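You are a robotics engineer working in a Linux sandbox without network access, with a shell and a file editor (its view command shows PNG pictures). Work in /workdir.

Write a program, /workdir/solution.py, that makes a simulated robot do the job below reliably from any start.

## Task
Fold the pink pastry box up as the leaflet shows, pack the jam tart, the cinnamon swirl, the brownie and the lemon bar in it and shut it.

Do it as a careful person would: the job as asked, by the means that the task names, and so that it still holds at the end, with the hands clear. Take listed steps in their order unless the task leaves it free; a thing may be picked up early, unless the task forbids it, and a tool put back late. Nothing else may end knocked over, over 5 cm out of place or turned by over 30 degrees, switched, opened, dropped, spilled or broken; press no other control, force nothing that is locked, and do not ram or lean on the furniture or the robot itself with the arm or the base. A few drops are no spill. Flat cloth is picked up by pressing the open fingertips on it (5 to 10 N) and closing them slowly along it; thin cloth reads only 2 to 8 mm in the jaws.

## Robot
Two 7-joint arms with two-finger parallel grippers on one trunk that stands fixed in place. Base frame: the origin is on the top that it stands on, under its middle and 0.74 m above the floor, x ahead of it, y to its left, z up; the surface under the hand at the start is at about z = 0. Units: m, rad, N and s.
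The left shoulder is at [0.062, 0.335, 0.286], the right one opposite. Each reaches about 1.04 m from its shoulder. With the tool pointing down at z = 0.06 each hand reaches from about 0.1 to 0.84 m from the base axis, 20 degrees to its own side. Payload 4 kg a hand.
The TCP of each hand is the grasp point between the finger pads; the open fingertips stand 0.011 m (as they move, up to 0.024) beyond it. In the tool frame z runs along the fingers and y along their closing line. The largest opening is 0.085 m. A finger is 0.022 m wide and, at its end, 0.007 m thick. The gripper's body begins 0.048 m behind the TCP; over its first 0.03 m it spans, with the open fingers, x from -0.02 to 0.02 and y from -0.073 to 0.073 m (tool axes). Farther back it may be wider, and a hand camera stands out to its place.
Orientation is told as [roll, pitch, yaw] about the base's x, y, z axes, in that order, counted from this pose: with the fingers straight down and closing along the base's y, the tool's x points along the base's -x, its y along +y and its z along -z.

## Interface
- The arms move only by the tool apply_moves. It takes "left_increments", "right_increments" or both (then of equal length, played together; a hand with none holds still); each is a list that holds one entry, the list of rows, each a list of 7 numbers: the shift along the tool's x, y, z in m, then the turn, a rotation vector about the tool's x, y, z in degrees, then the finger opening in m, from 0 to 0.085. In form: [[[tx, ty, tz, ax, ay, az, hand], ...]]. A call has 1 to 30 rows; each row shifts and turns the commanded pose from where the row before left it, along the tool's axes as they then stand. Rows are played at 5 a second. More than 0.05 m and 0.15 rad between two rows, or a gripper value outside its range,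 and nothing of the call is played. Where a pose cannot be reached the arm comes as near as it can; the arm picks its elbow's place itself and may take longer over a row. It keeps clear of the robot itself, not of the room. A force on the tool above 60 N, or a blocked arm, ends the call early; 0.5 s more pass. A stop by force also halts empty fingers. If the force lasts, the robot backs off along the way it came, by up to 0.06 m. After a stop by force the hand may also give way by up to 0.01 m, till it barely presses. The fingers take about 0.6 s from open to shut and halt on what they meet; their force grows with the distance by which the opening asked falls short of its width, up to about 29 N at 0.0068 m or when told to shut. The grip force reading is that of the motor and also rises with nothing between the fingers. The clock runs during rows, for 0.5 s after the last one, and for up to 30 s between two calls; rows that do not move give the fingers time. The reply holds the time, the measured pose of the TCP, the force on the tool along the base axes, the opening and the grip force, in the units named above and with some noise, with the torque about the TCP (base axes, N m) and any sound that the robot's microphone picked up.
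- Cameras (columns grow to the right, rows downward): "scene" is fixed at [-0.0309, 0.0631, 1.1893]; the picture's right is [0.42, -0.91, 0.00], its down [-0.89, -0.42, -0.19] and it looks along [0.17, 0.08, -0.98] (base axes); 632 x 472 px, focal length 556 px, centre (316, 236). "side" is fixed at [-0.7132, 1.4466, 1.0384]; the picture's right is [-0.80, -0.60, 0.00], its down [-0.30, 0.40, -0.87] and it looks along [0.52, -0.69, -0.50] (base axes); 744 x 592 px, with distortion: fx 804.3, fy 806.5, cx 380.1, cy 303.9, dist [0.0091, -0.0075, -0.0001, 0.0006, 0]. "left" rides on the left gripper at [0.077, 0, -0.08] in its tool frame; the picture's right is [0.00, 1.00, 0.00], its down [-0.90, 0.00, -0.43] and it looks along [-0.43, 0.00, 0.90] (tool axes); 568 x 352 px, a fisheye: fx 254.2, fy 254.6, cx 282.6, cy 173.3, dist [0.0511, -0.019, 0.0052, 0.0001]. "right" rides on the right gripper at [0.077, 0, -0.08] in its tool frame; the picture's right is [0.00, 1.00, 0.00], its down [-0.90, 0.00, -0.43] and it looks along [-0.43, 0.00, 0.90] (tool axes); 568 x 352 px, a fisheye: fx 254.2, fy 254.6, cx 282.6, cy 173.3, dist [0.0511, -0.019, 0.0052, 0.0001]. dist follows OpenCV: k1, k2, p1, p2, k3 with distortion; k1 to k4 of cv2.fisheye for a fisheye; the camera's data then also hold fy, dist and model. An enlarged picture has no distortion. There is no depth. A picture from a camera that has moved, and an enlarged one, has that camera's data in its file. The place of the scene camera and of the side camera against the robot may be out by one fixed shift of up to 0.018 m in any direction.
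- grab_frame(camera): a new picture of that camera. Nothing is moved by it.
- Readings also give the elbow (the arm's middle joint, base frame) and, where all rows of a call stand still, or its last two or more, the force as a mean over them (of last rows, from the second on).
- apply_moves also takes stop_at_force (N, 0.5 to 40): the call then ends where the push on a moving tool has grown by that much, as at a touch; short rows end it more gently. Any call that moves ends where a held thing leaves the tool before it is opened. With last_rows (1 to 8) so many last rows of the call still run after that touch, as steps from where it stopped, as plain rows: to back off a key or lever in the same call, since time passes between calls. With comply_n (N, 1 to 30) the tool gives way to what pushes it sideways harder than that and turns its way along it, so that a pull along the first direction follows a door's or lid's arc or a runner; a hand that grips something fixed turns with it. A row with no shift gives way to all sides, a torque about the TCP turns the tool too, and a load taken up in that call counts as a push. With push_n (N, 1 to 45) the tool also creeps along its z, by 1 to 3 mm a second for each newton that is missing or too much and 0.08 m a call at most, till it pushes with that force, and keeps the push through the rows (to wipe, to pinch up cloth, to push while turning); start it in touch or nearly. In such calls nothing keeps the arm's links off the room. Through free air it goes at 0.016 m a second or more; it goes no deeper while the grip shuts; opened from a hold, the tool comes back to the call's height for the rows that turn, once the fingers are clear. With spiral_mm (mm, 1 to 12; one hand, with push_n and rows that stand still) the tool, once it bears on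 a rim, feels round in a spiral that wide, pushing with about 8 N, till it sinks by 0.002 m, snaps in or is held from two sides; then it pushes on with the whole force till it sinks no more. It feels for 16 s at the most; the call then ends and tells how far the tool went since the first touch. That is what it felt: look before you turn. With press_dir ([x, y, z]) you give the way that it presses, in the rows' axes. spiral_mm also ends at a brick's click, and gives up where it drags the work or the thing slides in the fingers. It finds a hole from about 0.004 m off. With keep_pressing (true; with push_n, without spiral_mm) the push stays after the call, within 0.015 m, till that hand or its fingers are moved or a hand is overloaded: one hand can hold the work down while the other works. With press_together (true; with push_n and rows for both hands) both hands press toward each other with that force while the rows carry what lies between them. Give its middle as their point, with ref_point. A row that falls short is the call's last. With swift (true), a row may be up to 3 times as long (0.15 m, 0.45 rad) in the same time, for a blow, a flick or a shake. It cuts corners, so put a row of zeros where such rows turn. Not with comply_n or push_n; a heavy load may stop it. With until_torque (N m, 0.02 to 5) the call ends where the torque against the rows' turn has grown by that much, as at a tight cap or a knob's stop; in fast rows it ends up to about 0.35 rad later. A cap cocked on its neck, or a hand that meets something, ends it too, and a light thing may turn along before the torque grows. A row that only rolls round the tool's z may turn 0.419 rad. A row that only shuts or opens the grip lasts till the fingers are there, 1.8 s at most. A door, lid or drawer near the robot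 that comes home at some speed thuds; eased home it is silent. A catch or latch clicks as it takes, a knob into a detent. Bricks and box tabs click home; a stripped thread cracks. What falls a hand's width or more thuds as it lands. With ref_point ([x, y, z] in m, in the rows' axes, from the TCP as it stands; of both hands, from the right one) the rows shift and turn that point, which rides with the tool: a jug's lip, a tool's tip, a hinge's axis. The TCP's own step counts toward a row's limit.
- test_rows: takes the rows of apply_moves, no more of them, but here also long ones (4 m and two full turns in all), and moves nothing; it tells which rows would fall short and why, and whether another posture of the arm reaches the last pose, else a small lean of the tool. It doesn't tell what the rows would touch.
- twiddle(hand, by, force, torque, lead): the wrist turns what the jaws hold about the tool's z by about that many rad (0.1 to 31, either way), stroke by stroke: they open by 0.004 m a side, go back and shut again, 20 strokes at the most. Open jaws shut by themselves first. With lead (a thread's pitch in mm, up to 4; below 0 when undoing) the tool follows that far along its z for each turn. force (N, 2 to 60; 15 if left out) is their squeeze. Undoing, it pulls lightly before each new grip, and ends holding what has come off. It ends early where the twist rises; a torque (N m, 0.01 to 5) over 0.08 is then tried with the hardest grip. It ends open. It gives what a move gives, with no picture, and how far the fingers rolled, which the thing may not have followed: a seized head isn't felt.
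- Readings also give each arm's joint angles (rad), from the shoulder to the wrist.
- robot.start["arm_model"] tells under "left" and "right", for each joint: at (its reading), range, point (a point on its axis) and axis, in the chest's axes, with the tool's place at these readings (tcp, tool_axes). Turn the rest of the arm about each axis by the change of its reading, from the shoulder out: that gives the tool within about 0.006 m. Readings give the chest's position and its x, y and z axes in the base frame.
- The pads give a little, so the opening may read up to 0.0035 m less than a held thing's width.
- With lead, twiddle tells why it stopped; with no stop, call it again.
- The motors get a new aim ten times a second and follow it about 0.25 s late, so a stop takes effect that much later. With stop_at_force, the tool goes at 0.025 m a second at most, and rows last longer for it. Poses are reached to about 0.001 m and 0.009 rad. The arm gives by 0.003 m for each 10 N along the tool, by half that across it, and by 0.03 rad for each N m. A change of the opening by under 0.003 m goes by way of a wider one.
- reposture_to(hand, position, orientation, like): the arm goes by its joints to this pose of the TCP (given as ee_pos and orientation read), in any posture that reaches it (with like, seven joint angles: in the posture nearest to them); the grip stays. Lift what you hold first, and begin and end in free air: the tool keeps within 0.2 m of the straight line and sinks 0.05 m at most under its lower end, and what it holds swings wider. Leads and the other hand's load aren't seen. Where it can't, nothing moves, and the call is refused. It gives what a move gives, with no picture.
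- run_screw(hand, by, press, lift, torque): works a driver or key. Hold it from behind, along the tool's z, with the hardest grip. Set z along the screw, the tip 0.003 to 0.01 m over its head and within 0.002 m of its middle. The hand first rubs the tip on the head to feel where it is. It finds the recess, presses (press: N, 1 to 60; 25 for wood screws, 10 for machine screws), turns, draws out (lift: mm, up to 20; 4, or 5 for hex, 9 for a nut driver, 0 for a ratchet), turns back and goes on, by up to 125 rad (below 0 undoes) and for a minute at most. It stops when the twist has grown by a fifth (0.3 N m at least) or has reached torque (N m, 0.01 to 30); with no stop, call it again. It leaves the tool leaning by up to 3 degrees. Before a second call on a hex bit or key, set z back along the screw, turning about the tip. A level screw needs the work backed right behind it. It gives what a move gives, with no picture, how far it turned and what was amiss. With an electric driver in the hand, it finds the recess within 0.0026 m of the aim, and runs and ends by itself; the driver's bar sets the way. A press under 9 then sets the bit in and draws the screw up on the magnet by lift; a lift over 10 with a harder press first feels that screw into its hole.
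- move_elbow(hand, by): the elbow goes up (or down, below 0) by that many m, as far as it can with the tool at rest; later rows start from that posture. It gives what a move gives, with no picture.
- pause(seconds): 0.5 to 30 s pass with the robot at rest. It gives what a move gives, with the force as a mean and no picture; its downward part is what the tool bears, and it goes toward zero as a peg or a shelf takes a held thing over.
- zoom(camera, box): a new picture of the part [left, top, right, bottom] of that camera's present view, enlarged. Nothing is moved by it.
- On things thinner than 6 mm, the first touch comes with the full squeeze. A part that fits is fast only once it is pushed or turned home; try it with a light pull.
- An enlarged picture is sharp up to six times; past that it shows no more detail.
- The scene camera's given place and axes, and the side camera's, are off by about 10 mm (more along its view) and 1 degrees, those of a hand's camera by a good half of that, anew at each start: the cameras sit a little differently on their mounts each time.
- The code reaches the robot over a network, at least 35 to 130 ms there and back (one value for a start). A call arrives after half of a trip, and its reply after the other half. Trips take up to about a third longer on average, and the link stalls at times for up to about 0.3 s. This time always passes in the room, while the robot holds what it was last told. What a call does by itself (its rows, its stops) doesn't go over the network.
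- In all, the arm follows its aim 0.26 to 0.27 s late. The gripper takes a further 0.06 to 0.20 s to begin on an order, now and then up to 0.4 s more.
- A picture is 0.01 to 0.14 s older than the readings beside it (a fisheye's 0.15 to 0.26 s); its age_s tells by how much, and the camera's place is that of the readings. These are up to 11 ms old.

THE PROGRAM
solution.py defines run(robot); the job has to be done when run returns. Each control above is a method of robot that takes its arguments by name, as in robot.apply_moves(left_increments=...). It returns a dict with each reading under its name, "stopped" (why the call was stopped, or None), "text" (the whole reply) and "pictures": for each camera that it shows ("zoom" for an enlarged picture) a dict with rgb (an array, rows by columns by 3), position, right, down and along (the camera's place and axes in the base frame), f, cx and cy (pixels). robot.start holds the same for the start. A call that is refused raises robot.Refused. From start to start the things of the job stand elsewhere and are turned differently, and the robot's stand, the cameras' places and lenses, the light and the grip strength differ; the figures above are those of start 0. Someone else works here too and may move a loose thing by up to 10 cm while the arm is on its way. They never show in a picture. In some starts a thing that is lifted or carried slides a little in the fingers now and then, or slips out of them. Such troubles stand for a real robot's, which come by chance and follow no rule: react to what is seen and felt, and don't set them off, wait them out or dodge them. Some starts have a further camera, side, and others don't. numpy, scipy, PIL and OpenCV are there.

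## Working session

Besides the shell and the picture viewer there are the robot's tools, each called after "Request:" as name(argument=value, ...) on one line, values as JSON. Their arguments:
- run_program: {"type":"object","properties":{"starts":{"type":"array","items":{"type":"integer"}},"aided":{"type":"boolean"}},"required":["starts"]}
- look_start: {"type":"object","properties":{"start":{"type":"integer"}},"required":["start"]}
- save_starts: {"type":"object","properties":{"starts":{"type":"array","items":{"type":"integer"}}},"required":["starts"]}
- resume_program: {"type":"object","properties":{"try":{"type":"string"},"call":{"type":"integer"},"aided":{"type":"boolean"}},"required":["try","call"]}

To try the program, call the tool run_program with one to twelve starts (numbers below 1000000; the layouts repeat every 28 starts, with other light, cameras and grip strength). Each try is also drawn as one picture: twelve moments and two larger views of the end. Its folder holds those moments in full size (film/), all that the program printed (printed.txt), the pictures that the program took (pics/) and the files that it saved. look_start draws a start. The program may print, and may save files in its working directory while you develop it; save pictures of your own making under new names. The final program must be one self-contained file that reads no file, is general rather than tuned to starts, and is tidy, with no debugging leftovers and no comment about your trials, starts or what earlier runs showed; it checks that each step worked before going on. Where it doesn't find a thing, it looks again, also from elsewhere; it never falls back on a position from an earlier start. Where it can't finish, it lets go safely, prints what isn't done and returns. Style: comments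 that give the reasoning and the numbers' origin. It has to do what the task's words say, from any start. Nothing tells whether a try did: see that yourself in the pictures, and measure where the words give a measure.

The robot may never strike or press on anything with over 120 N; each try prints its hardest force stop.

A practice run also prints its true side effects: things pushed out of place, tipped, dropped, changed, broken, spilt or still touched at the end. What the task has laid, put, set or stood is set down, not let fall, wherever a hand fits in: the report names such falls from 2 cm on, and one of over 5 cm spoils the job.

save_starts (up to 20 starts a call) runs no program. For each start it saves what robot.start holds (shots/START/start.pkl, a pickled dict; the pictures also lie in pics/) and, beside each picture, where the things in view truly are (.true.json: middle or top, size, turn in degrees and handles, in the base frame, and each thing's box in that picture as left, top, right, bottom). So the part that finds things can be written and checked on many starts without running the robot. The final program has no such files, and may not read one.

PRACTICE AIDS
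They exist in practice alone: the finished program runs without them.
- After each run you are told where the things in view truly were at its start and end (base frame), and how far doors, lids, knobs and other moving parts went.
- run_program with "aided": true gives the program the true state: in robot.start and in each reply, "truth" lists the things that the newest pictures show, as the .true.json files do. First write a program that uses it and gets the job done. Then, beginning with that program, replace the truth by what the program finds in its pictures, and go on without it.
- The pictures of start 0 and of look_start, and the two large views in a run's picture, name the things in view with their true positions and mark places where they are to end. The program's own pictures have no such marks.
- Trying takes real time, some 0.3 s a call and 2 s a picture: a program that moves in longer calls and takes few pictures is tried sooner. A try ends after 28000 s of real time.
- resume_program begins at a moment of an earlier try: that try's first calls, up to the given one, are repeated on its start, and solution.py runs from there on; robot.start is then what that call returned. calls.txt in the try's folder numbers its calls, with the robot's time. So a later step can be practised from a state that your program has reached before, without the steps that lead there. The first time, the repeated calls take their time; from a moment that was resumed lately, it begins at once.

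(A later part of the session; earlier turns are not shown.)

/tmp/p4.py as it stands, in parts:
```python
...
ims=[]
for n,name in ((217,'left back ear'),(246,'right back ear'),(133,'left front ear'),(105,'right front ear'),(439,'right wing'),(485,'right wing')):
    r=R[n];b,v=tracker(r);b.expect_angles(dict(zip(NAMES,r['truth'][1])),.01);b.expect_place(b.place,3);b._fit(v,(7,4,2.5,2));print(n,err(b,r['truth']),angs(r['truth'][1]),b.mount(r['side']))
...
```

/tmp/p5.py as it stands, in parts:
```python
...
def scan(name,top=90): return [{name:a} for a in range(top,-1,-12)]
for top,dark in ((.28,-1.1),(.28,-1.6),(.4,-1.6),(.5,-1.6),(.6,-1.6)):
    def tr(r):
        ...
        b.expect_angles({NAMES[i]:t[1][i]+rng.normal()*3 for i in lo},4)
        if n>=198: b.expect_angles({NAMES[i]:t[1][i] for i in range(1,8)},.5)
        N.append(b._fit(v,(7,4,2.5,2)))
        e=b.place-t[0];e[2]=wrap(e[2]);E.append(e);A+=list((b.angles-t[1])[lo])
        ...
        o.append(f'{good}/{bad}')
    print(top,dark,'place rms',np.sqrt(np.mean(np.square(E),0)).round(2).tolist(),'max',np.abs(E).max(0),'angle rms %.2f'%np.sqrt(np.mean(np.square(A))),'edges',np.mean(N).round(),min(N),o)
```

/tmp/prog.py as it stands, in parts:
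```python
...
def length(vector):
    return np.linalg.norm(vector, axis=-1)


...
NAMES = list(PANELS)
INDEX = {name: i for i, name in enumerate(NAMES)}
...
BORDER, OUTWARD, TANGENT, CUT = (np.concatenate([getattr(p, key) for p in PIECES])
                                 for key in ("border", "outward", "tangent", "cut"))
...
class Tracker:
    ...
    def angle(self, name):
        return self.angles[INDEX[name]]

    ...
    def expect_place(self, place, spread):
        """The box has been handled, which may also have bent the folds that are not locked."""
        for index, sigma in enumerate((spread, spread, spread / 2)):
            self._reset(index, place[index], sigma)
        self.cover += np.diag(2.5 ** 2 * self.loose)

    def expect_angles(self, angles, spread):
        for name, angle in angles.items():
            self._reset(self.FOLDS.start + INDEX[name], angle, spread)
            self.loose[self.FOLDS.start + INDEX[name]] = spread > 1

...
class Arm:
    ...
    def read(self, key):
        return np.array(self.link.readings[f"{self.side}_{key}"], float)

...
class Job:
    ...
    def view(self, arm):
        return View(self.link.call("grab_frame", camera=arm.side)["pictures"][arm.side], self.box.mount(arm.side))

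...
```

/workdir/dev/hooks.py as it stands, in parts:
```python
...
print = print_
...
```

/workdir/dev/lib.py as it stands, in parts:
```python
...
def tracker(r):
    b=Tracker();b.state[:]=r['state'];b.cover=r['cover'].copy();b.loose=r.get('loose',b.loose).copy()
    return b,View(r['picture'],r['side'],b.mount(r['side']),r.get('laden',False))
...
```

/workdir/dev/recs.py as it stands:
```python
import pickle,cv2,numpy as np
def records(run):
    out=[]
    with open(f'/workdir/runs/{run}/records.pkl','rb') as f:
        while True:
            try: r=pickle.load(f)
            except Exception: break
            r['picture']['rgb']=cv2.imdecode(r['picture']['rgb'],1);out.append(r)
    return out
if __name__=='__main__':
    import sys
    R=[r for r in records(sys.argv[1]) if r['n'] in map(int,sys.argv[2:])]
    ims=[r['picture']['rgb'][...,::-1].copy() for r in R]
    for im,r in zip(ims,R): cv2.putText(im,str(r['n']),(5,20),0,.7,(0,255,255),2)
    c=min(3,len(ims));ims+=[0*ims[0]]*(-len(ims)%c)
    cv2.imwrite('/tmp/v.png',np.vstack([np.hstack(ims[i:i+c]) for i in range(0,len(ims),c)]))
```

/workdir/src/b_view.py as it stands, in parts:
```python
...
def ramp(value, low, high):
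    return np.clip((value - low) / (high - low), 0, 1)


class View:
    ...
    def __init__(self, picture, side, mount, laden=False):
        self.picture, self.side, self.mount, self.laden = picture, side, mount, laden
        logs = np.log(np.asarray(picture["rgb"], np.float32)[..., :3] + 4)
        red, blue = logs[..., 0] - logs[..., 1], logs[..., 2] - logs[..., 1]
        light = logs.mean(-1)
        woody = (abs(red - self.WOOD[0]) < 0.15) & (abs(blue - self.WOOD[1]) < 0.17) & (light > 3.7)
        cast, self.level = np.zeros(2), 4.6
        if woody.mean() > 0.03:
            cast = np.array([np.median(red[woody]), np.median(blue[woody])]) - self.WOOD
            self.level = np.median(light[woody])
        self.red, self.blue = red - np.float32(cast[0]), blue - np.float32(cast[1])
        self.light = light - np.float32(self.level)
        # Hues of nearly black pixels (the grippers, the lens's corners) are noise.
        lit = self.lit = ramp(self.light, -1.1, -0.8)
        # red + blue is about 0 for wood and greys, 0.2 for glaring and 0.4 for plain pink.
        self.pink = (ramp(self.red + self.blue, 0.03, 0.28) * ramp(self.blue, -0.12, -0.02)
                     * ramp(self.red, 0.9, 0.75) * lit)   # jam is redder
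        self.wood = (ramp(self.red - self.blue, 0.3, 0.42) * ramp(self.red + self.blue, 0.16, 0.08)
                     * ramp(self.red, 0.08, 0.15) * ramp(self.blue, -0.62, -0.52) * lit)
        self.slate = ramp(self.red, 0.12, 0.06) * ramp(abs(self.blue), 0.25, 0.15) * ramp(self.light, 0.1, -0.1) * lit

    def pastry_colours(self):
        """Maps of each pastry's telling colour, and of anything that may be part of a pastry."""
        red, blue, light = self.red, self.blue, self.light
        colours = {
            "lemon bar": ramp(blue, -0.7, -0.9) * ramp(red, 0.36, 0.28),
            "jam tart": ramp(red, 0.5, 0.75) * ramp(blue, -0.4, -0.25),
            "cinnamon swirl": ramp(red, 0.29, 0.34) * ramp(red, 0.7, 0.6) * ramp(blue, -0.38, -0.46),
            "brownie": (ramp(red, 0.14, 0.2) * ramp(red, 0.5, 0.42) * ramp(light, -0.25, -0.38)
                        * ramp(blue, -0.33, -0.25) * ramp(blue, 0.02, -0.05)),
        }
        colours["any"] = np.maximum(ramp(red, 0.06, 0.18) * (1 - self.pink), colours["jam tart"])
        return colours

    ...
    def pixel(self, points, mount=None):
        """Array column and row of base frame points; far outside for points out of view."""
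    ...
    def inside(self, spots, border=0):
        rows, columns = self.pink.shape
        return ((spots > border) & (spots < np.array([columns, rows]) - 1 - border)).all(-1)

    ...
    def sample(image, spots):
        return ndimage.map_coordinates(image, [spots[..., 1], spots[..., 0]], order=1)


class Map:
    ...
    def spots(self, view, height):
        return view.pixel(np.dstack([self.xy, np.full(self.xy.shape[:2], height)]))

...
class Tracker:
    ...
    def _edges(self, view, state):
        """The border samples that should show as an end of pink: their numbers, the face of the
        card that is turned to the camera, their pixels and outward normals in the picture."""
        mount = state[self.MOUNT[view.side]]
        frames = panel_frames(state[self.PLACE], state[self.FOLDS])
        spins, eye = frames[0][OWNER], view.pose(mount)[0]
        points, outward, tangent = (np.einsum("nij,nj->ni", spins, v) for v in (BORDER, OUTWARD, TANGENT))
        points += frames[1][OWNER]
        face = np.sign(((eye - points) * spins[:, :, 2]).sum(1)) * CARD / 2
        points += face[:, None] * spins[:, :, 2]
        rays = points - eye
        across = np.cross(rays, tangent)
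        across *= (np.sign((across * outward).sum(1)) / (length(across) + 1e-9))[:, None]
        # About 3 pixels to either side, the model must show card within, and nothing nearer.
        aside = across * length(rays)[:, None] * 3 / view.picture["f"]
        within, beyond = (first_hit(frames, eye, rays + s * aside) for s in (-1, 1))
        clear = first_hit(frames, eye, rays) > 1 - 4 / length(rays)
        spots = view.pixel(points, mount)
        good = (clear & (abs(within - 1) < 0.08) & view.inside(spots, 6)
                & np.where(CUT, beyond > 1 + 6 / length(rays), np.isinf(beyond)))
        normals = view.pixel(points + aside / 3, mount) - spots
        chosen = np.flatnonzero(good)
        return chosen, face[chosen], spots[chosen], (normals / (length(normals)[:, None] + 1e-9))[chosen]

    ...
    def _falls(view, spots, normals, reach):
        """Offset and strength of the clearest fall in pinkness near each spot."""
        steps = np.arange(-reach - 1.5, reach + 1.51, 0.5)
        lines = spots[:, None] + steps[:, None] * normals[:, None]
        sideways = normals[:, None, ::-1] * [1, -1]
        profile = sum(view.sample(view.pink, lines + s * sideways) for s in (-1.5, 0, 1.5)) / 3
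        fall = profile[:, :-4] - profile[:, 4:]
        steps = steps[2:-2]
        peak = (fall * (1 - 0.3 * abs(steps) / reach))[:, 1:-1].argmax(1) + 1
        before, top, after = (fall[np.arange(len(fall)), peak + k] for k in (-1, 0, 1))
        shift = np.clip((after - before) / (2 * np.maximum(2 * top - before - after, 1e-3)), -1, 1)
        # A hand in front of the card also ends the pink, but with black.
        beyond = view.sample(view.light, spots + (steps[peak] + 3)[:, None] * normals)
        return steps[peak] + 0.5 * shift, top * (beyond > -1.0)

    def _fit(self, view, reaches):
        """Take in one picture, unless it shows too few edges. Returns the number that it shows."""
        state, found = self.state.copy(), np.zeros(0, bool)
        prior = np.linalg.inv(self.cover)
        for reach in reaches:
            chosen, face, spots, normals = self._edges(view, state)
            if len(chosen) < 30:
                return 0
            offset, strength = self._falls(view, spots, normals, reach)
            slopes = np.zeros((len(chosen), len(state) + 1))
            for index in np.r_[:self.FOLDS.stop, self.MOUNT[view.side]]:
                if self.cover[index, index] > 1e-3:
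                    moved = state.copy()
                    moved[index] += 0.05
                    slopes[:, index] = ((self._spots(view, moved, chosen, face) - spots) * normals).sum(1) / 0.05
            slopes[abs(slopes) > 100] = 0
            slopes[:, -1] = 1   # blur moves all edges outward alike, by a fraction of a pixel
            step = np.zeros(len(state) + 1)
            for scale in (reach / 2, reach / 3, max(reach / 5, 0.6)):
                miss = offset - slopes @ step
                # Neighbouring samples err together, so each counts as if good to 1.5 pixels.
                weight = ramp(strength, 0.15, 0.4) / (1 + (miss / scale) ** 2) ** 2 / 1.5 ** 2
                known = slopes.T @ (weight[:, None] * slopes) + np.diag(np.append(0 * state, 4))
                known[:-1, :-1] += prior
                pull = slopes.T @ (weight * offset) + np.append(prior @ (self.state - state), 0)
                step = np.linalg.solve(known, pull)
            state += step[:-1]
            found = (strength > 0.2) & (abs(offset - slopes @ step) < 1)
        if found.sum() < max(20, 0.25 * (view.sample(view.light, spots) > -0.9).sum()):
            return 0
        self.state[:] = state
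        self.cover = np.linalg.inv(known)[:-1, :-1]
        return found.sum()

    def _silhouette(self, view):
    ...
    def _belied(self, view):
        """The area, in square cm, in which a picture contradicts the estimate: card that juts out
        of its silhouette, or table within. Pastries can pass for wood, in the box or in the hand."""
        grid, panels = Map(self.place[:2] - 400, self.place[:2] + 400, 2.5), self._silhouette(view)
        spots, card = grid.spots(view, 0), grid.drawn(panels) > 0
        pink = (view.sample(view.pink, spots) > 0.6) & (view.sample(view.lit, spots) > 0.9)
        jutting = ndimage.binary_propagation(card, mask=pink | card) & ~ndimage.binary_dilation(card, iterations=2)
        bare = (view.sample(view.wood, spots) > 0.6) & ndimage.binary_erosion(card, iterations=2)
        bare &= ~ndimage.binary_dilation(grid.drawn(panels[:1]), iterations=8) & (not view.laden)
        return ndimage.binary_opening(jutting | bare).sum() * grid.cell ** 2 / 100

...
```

View /tmp/v.png

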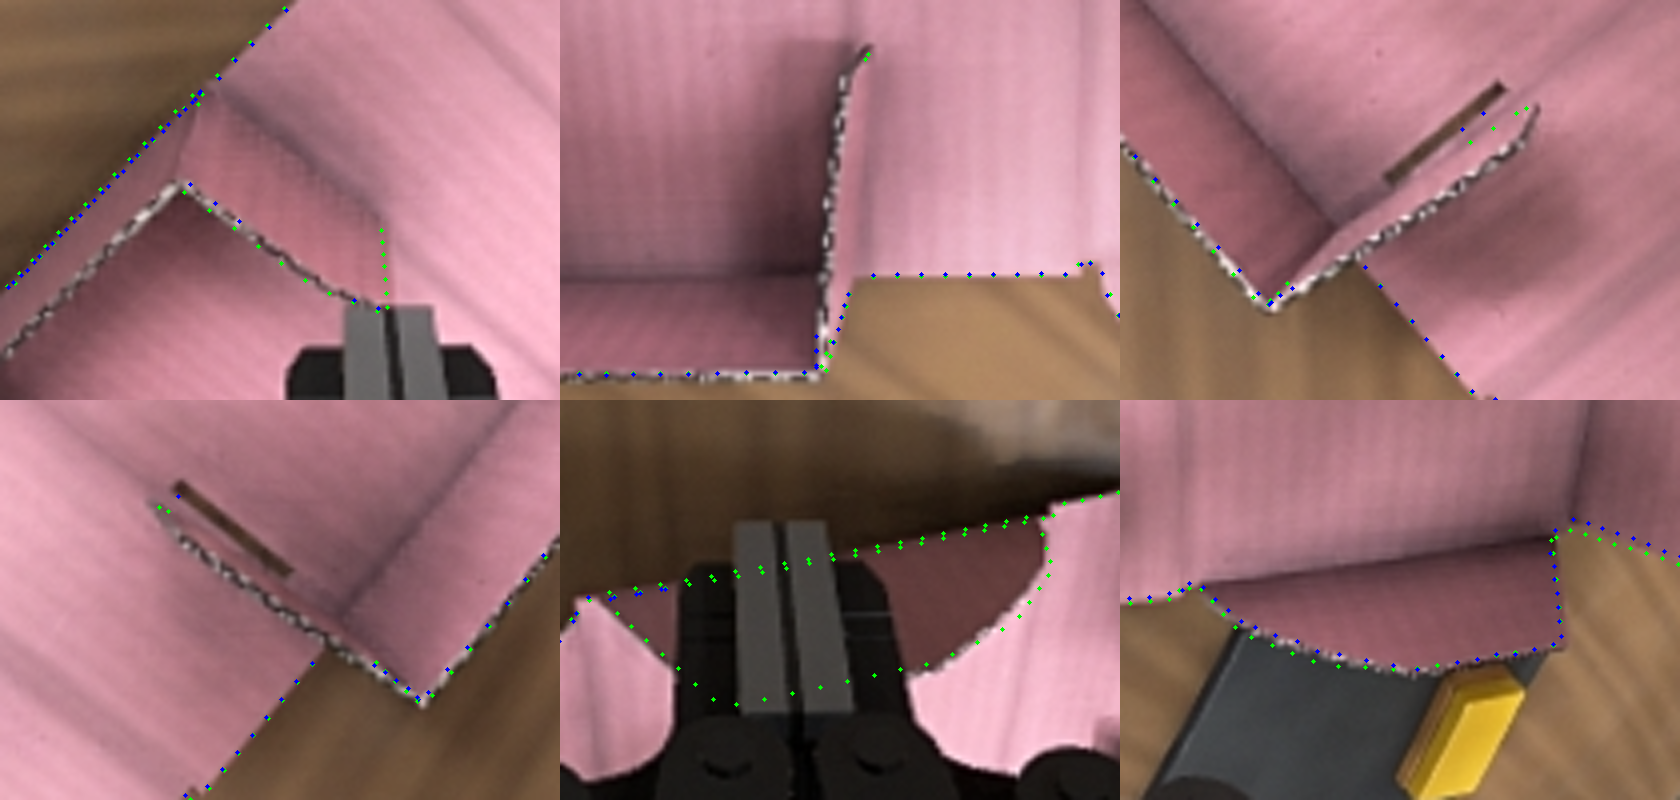

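```bash
cd /workdir && python3 - <<'EOF'
p='src/b_view.py';s=open(p).read()
old=s[s.index("        # Hues of nearly black"):s.index("    def pastry_colours")]
s=s.replace(old,'''        # Hues of nearly black pixels are noise. The grippers are about as dark as a deep shadow.
        coloured, self.lit = ramp(self.light, -1.7, -1.4), ramp(self.light, -1.1, -0.8)
        # red + blue is about 0 for wood and greys, 0.2 for glaring and 0.45 for shaded pink.
        self.pink = (ramp(self.red + self.blue, 0.03, 0.4) * ramp(self.blue, -0.12, -0.02)
                     * ramp(self.red, 0.9, 0.75) * coloured)   # jam is redder
        self.wood = (ramp(self.red - self.blue, 0.3, 0.42) * ramp(self.red + self.blue, 0.16, 0.08)
                     * ramp(self.red, 0.08, 0.15) * ramp(self.blue, -0.62, -0.52) * coloured)
        self.slate = (ramp(self.red, 0.12, 0.06) * ramp(abs(self.blue), 0.25, 0.15)
                      * ramp(self.light, 0.1, -0.1) * self.lit)

''')
old=s[s.index("        good = (clear &"):s.index("        normals = view.pixel(points + aside / 3")]
s=s.replace(old,'''        # Against other card, only a cut edge that is turned to the camera shows.
        flutes = CUT & ((outward * rays).sum(1) < -0.5 * length(rays)) & (beyond > 1 + 6 / length(rays))
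        good = clear & (within > 0.92) & np.isfinite(within) & (flutes | np.isinf(beyond)) & view.inside(spots, 6)
''')
old=s[s.index("        # A hand in front of the card also"):s.index("    def _fit(")]
s=s.replace(old,'''        # A hand in front of the card also ends the pink, but neither table nor card comes after.
        beyond = spots + (steps[peak] + 4)[:, None] * normals
        return steps[peak] + 0.5 * shift, top * (view.sample(view.wood + view.pink, beyond) > 0.35)

''')
s=s.replace("(view.sample(view.pink, spots) > 0.6) & (view.sample(view.lit, spots) > 0.9)","(view.sample(view.pink, spots) > 0.4) & (view.sample(view.lit, spots) > 0.9)")
s=s.replace("weight = ramp(strength, 0.15, 0.4)","weight = ramp(strength, 0.12, 0.3)").replace("(strength > 0.2)","(strength > 0.18)")
open(p,'w').write(s)
p='/tmp/p5.py';s=open(p).read()
s=s.replace("((.28,-1.1),(.28,-1.6),(.4,-1.6),(.5,-1.6),(.6,-1.6))","((.3,-1.7),(.4,-1.7),(.5,-1.7))").replace("if n>=198: b.exp","if n>=198 or 0: b.exp")
s=s.replace("N.append(b._fit(v,(7,4,2.5,2)))","N.append(b._fit(v,(7,4,2.5,2)));lo=[i for i in lo if b.cover[3+i,3+i]<4];BL.append(b._belied(v))").replace("E=[];","BL=[];E=[];").replace("min(N),o)","sorted(N)[:3],len(A),np.sort(BL)[-8:],o)")
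open(p,'w').write(s)
EOF
OMP_NUM_THREADS=1 python3 /tmp/p5.py
```

```text
0.3 -1.7 place rms [1.36, 1.21, 0.49] max [4.1 3.  1.1] angle rms 1.61 edges 127.0 [0, np.int64(47), np.int64(53)] 129 [ 3.   3.1  3.2  5.6  7.1 10.6 16.8 44.2] ['101/93', '105/94', '174/181', '130/157', '166/164', '49/55', '149/156']
0.4 -1.7 place rms [1.38, 1.2, 0.49] max [4.3 2.9 1. ] angle rms 1.66 edges 123.0 [0, np.int64(32), np.int64(47)] 128 [ 2.8  2.9  3.4  5.6  7.2 10.6 16.8 43.9] ['98/89', '106/94', '170/177', '129/134', '160/159', '46/51', '145/153']
0.5 -1.7 place rms [1.4, 1.22, 0.49] max [4.3 2.9 1. ] angle rms 1.61 edges 120.0 [0, np.int64(27), np.int64(40)] 129 [ 2.5  2.9  3.4  4.8  8.4 10.6 16.8 43.9] ['99/85', '107/92', '169/176', '128/138', '150/154', '40/49', '147/156']
```

```bash
cd /workdir && cat > /tmp/p6.py <<'EOF'
exec(open('/workdir/dev/lib.py').read())
R={r['n']:r for r in records('039_start4') if r['n']<=159};R.update({r['n']:r for r in records('044_start4')})
def scan(name,top=90): return [{name:a} for a in range(top,-1,-12)]
for n,name in ((217,'left back ear'),(228,'left back ear'),(246,'right back ear'),(257,'right back ear'),(439,'right wing'),(467,'flap'),(383,'left wing'),(485,'left wing'),(485,'flap')):
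    r=R[n];sc=[]
    for g in scan(name):
        b,v=tracker(r);b.loose[3:18]=abs(b.angles)>20
        if n>=198: b.expect_angles({NAMES[i]:r['truth'][1][i] for i in range(1,8)},.5)
        b.expect_place(b.place,3);b.expect_angles(g,6)
        e=b._fit(v,(7,4,2.5,2));sc.append(f"{b.angle(name):.0f}±{b.cover[3+INDEX[name],3+INDEX[name]]**.5:.0f}:{e}/{b._belied(v):.0f}")
    print(n,name,r['truth'][1][INDEX[name]],' '.join(sc))
for n,r in R.items():
    if 'look' not in r['caller'] or n in (317,357,361,365,421,457): continue
    b,v=tracker(r);b.loose[3:18]=abs(b.angles)>20;b.expect_place(b.place,3);e=b._fit(v,(7,4,2.5,2));bl=b._belied(v)
    if bl>4 or e<50: print(n,e,bl)
EOF
OMP_NUM_THREADS=1 python3 /tmp/p6.py
```

```text
217 left back ear 85.5 85±3:171/0 80±3:164/0 66±6:163/0 54±6:164/0 42±6:161/0 30±6:161/0 18±6:163/0 2±1:171/0
228 left back ear 85.4 84±2:89/0 81±2:91/0 67±5:85/1 54±6:81/3 42±6:81/5 30±6:81/8 18±6:80/10 6±6:80/13
246 right back ear 82.8 82±1:130/0 81±1:131/0 67±3:133/0 53±3:118/0 39±2:117/0 30±2:115/0 19±1:112/3 6±6:111/9
257 right back ear 82.6 82±2:135/0 79±2:139/0 67±3:127/0 54±6:126/3 42±6:126/4 30±6:127/6 18±6:127/8 6±6:127/12
439 right wing 88.4 90±6:155/0 78±6:155/0 66±6:155/0 52±1:160/0 43±6:150/1 30±6:149/16 18±6:149/27 6±6:150/37
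467 flap 68.7 90±6:41/0 79±5:43/0 65±2:47/0 54±5:42/0 44±3:37/0 36±1:52/0 18±6:0/28 6±6:0/50
383 left wing 90.5 90±6:138/0 77±4:137/0 66±6:137/0 52±1:146/0 51±1:145/0 30±6:123/19 18±6:122/29 6±6:121/38
485 left wing 90.2 89±1:200/0 79±1:198/0 66±6:177/16 54±6:176/32 42±6:176/45 30±6:176/55 18±6:176/59 6±6:176/60
485 flap 68.7 90±6:178/51 72±3:199/0 66±2:197/0 61±3:189/0 42±6:184/14 28±5:175/8 17±4:195/10 10±4:194/10
159 35 5.5625
453 36 0.0
467 48 0.0
478 167 5.1875
512 95 44.6875
529 116 10.75
```

```bash
cd /workdir && python3 - <<'EOF'
p='/tmp/p4.py';s=open(p).read()
s=s.replace("((217,'left back ear'),(246,'right back ear'),(133,'left front ear'),(105,'right front ear'),(439,'right wing'),(485,'right wing'))","((217,'left back ear',0),(246,'right back ear',0),(246,'right back ear',66),(217,'left back ear',2),(467,'flap',0),(467,'flap',36))").replace("for n,name in","for n,name,a in")
s=s.replace("b.expect_place(b.place,3);","b.expect_place(b.place,3);b.expect_angles({name:a} if a else {},.1);")
open(p,'w').write(s)
EOF
OMP_NUM_THREADS=1 python3 /tmp/p4.py >/dev/null
```

```text
(no output)
```

View /tmp/v.png

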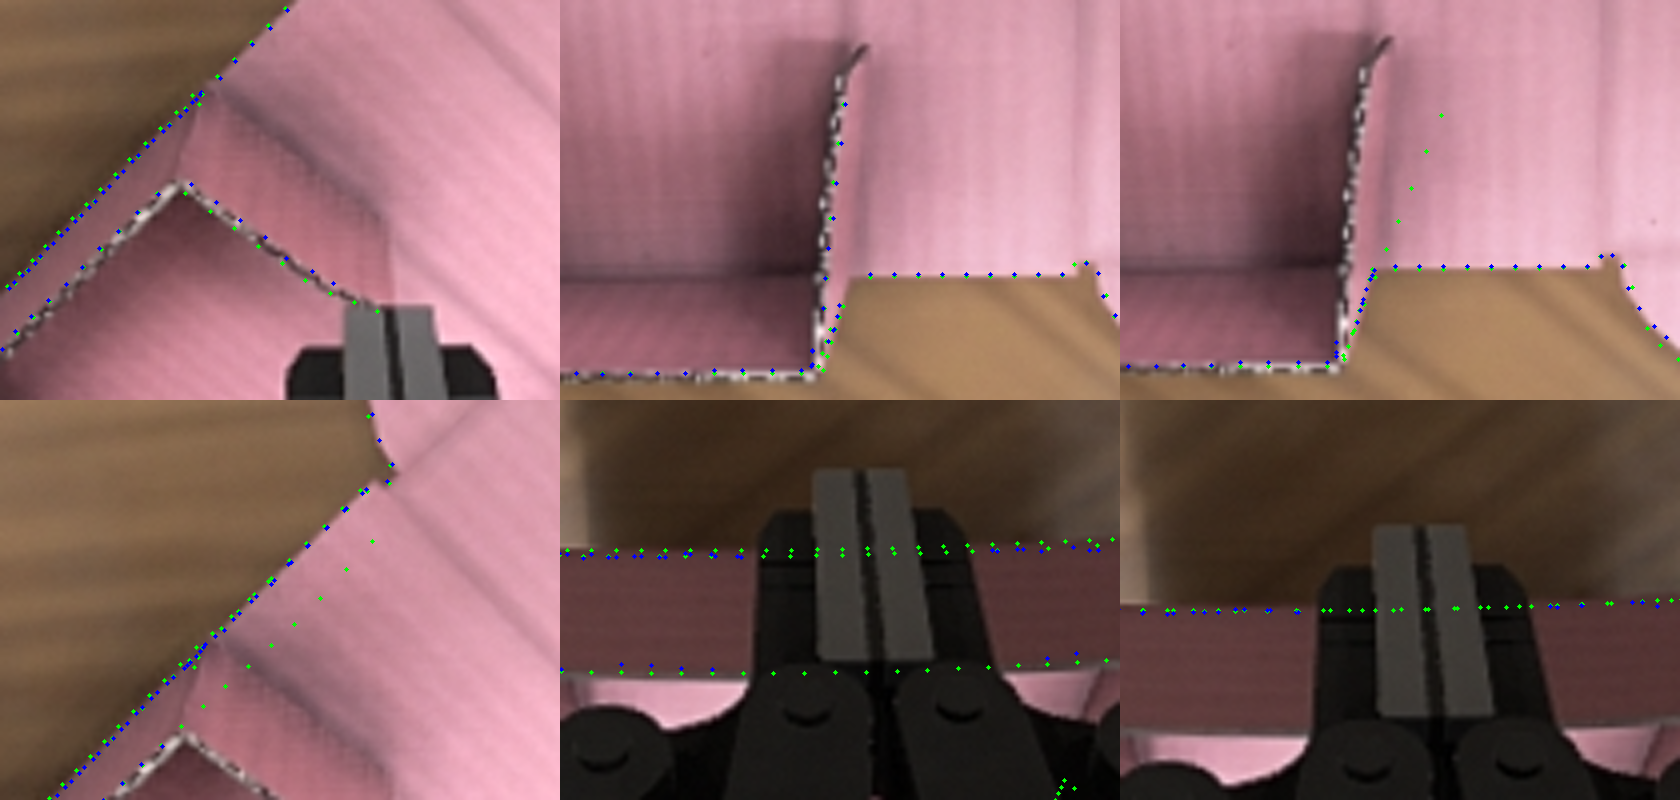

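```bash
cd /workdir && python3 - <<'EOF'
p='src/b_view.py';s=open(p).read()
s=s.replace('''        """Take in one picture, unless it shows too few edges. Returns the number that it shows."""
        state, found = self.state.copy(), np.zeros(0, bool)
        prior = np.linalg.inv(self.cover)
''','''        """Take in one picture, unless it shows too few of the expected edges. Returns how many
        it shows, less half of those that it should show and does not."""
        state, prior = self.state.copy(), np.linalg.inv(self.cover)
''')
s=s.replace('''            slopes = np.zeros((len(chosen), len(state) + 1))
''','''            # Samples that crowd on the same few pixels share one vote.
            vote = 1 / ramp(length(spots - spots[:, None]), 5, 0).sum(1)
            slopes = np.zeros((len(chosen), len(state) + 1))
''')
s=s.replace("weight = ramp(strength, 0.12, 0.3) /","weight = vote * ramp(strength, 0.12, 0.3) /")
s=s.replace('''            found = (strength > 0.18) & (abs(offset - slopes @ step) < 1)
        if found.sum() < max(20, 0.25 * (view.sample(view.light, spots) > -0.9).sum()):
            return 0
''','''        shown = (strength > 0.18) & (abs(offset - slopes @ step) < 1.3)
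        unhidden = np.min([view.sample(view.wood + view.pink, spots + s * normals) for s in (-4, 4)], 0) > 0.35
        found, missing = vote[shown].sum(), vote[~shown & unhidden].sum()
        if found < max(12, 0.7 * missing):
            return 0
''')
s=s.replace("        return found.sum()\n","        return found - missing / 2\n")
open(p,'w').write(s)
p='/tmp/p6.py';s=open(p).read()
s=s.replace(":{e}/",":{e:.0f}/").replace("e<50: print(n,e,bl)","e<30: print(n,round(e),bl)")
open(p,'w').write(s)
EOF
OMP_NUM_THREADS=1 python3 /tmp/p6.py; OMP_NUM_THREADS=1 python3 /tmp/p5.py | cut -c1-100
```

```text
217 left back ear 85.5 85±3:126/0 80±3:129/0 66±6:122/0 54±6:123/0 42±6:123/0 30±6:123/0 18±6:122/0 2±1:124/0
228 left back ear 85.4 87±3:41/0 82±2:45/0 67±5:31/1 54±6:31/4 42±6:31/6 30±6:32/8 18±6:32/10 6±6:33/13
246 right back ear 82.8 82±1:121/0 81±1:117/0 67±4:112/0 53±3:109/0 40±2:106/0 31±2:103/0 19±1:102/3 6±6:99/10
257 right back ear 82.6 82±2:92/0 80±2:99/0 67±3:89/0 54±6:87/3 42±6:86/4 30±6:88/6 18±6:88/8 6±6:88/11
439 right wing 88.4 90±6:59/0 78±6:59/0 66±6:59/0 54±6:57/0 42±6:47/2 30±6:41/17 18±6:40/28 6±6:39/37
467 flap 68.7 90±6:27/0 78±6:21/0 65±2:32/0 53±4:23/0 42±5:15/0 31±4:22/0 18±6:0/28 6±6:0/50
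383 left wing 90.5 90±5:60/0 78±4:55/0 65±3:56/0 54±6:57/0 51±1:64/0 30±6:39/19 18±6:36/30 6±6:35/39
485 left wing 90.2 90±1:140/0 79±1:134/0 66±6:111/14 54±6:112/31 42±6:109/45 30±6:108/54 18±6:107/58 6±6:107/59
485 flap 68.7 90±5:105/51 72±3:141/0 66±3:145/0 59±4:134/0 42±6:118/4 29±5:127/8 18±4:135/10 9±4:132/10
159 21 5.6875
453 26 0.0
478 126 5.125
512 63 42.625
529 89 9.9375
0.3 -1.7 place rms [1.41, 1.22, 0.48] max [4.2 2.9 1.2] angle rms 1.58 edges 83.0 [0, np.float64(7.4
0.4 -1.7 place rms [1.41, 1.2, 0.48] max [4.3 2.7 1.1] angle rms 1.49 edges 81.0 [0, np.float64(6.10
0.5 -1.7 place rms [1.45, 1.21, 0.48] max [4.3 2.7 1.1] angle rms 1.57 edges 80.0 [0, np.float64(5.5
```

```bash
cd /workdir && sed -n '/^    def _edges/,$p' src/b_view.py
```

```text
    def _edges(self, view, state):
        """The border samples that should show as an end of pink: their numbers, the face of the
        card that is turned to the camera, their pixels and outward normals in the picture."""
        mount = state[self.MOUNT[view.side]]
        frames = panel_frames(state[self.PLACE], state[self.FOLDS])
        spins, eye = frames[0][OWNER], view.pose(mount)[0]
        points, outward, tangent = (np.einsum("nij,nj->ni", spins, v) for v in (BORDER, OUTWARD, TANGENT))
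        points += frames[1][OWNER]
        face = np.sign(((eye - points) * spins[:, :, 2]).sum(1)) * CARD / 2
        points += face[:, None] * spins[:, :, 2]
        rays = points - eye
        across = np.cross(rays, tangent)
        across *= (np.sign((across * outward).sum(1)) / (length(across) + 1e-9))[:, None]
        # About 3 pixels to either side, the model must show card within, and nothing nearer.
        aside = across * length(rays)[:, None] * 3 / view.picture["f"]
        within, beyond = (first_hit(frames, eye, rays + s * aside) for s in (-1, 1))
        clear = first_hit(frames, eye, rays) > 1 - 4 / length(rays)
        spots = view.pixel(points, mount)
        # Against other card, only a cut edge that is turned to the camera shows.
        flutes = CUT & ((outward * rays).sum(1) < -0.5 * length(rays)) & (beyond > 1 + 6 / length(rays))
        good = clear & (within > 0.92) & np.isfinite(within) & (flutes | np.isinf(beyond)) & view.inside(spots, 6)
        normals = view.pixel(points + aside / 3, mount) - spots
        chosen = np.flatnonzero(good)
        return chosen, face[chosen], spots[chosen], (normals / (length(normals)[:, None] + 1e-9))[chosen]

    @staticmethod
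    def _falls(view, spots, normals, reach):
        """Offset and strength of the clearest fall in pinkness near each spot."""
        steps = np.arange(-reach - 1.5, reach + 1.51, 0.5)
        lines = spots[:, None] + steps[:, None] * normals[:, None]
        sideways = normals[:, None, ::-1] * [1, -1]
        profile = sum(view.sample(view.pink, lines + s * sideways) for s in (-1.5, 0, 1.5)) / 3
        fall = profile[:, :-4] - profile[:, 4:]
        steps = steps[2:-2]
        peak = (fall * (1 - 0.3 * abs(steps) / reach))[:, 1:-1].argmax(1) + 1
        before, top, after = (fall[np.arange(len(fall)), peak + k] for k in (-1, 0, 1))
        shift = np.clip((after - before) / (2 * np.maximum(2 * top - before - after, 1e-3)), -1, 1)
        # A hand in front of the card also ends the pink, but neither table nor card comes after.
        beyond = spots + (steps[peak] + 4)[:, None] * normals
        return steps[peak] + 0.5 * shift, top * (view.sample(view.wood + view.pink, beyond) > 0.35)

    def _fit(self, view, reaches):
        """Take in one picture, unless it shows too few of the expected edges. Returns how many
        it shows, less half of those that it should show and does not."""
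        state, prior = self.state.copy(), np.linalg.inv(self.cover)
        for reach in reaches:
            chosen, face, spots, normals = self._edges(view, state)
            if len(chosen) < 30:
                return 0
            offset, strength = self._falls(view, spots, normals, reach)
            # Samples that crowd on the same few pixels share one vote.
            vote = 1 / ramp(length(spots - spots[:, None]), 5, 0).sum(1)
            slopes = np.zeros((len(chosen), len(state) + 1))
            for index in np.r_[:self.FOLDS.stop, self.MOUNT[view.side]]:
                if self.cover[index, index] > 1e-3:
                    moved = state.copy()
                    moved[index] += 0.05
                    slopes[:, index] = ((self._spots(view, moved, chosen, face) - spots) * normals).sum(1) / 0.05
            slopes[abs(slopes) > 100] = 0
            slopes[:, -1] = 1   # blur moves all edges outward alike, by a fraction of a pixel
            step = np.zeros(len(state) + 1)
            for scale in (reach / 2, reach / 3, max(reach / 5, 0.6)):
                miss = offset - slopes @ step
                # Neighbouring samples err together, so each counts as if good to 1.5 pixels.
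                weight = vote * ramp(strength, 0.12, 0.3) / (1 + (miss / scale) ** 2) ** 2 / 1.5 ** 2
                known = slopes.T @ (weight[:, None] * slopes) + np.diag(np.append(0 * state, 4))
                known[:-1, :-1] += prior
                pull = slopes.T @ (weight * offset) + np.append(prior @ (self.state - state), 0)
                step = np.linalg.solve(known, pull)
            state += step[:-1]
        shown = (strength > 0.18) & (abs(offset - slopes @ step) < 1.3)
        unhidden = np.min([view.sample(view.wood + view.pink, spots + s * normals) for s in (-4, 4)], 0) > 0.35
        found, missing = vote[shown].sum(), vote[~shown & unhidden].sum()
        if found < max(12, 0.7 * missing):
            return 0
        self.state[:] = state
        self.cover = np.linalg.inv(known)[:-1, :-1]
        return found - missing / 2

    def _silhouette(self, view):
        """The panels' corners, cast on the table along the camera's rays."""
        eye = view.pose()[0]
        corners = [piece.corners @ spin.T + shift
                   for piece, spin, shift in zip(PIECES, *panel_frames(self.place, self.angles))]
        return [eye + (c - eye) * eye[2] / np.maximum(eye[2] - c[:, 2:], 20) for c in corners]

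    def _belied(self, view):
        """The area, in square cm, in which a picture contradicts the estimate: card that juts out
        of its silhouette, or table within. Pastries can pass for wood, in the box or in the hand."""
        grid, panels = Map(self.place[:2] - 400, self.place[:2] + 400, 2.5), self._silhouette(view)
        spots, card = grid.spots(view, 0), grid.drawn(panels) > 0
        pink = (view.sample(view.pink, spots) > 0.4) & (view.sample(view.lit, spots) > 0.9)
        jutting = ndimage.binary_propagation(card, mask=pink | card) & ~ndimage.binary_dilation(card, iterations=2)
        bare = (view.sample(view.wood, spots) > 0.6) & ndimage.binary_erosion(card, iterations=2)
        bare &= ~ndimage.binary_dilation(grid.drawn(panels[:1]), iterations=8) & (not view.laden)
        return ndimage.binary_opening(jutting | bare).sum() * grid.cell ** 2 / 100

    def _seek(self, views, grid, yaws):
        """Put the estimate where the silhouette matches best; several views need a flat blank."""
        pink = wood = 0
        for view in views:
            spots = grid.spots(view, 0)
            pink, wood = pink + view.sample(view.pink, spots), wood + view.sample(view.wood, spots)
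        evidence = (pink - wood) / (pink + wood + 0.3)
        # The silhouette changes a little with the place, hence the second round.
        for _ in range(2):
            panels = [local(corners, self.place) for corners in self._silhouette(views[0])]
            self.expect_place(grid.match(panels, yaws, evidence, -evidence, 25)[0], 8)
            yaws = self.place[2] + np.arange(-6, 7, 2)

    def explain(self, views, guesses=({},), search=None):
        """Fit each guess at the fold angles to the pictures, and go on with the one that accounts
        for most edges; the first wins a tie. With search = (grid, yaws), the box is sought there.
        If every guess is belied by more than a thumb's area, nothing is changed."""
        best = (0, None)
        for rank, angles in enumerate(guesses):
            trial = copy.deepcopy(self)
            trial.expect_angles(angles, 6)
            if search:
                trial._seek(views, *search)
            edges = sum(trial._fit(view, (9, 6, 4, 2.5, 2) if search else (7, 4, 2.5, 2)) for view in views)
            belied = min(trial._belied(view) for view in views)
            score = edges - 2 * belied - 4 * (rank > 0)
            if belied < 12 and score > best[0]:
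                best = (score, trial)
        if best[1]:
            self.state[:], self.cover, self.loose = best[1].state, best[1].cover, best[1].loose
        return best[1] is not None
```

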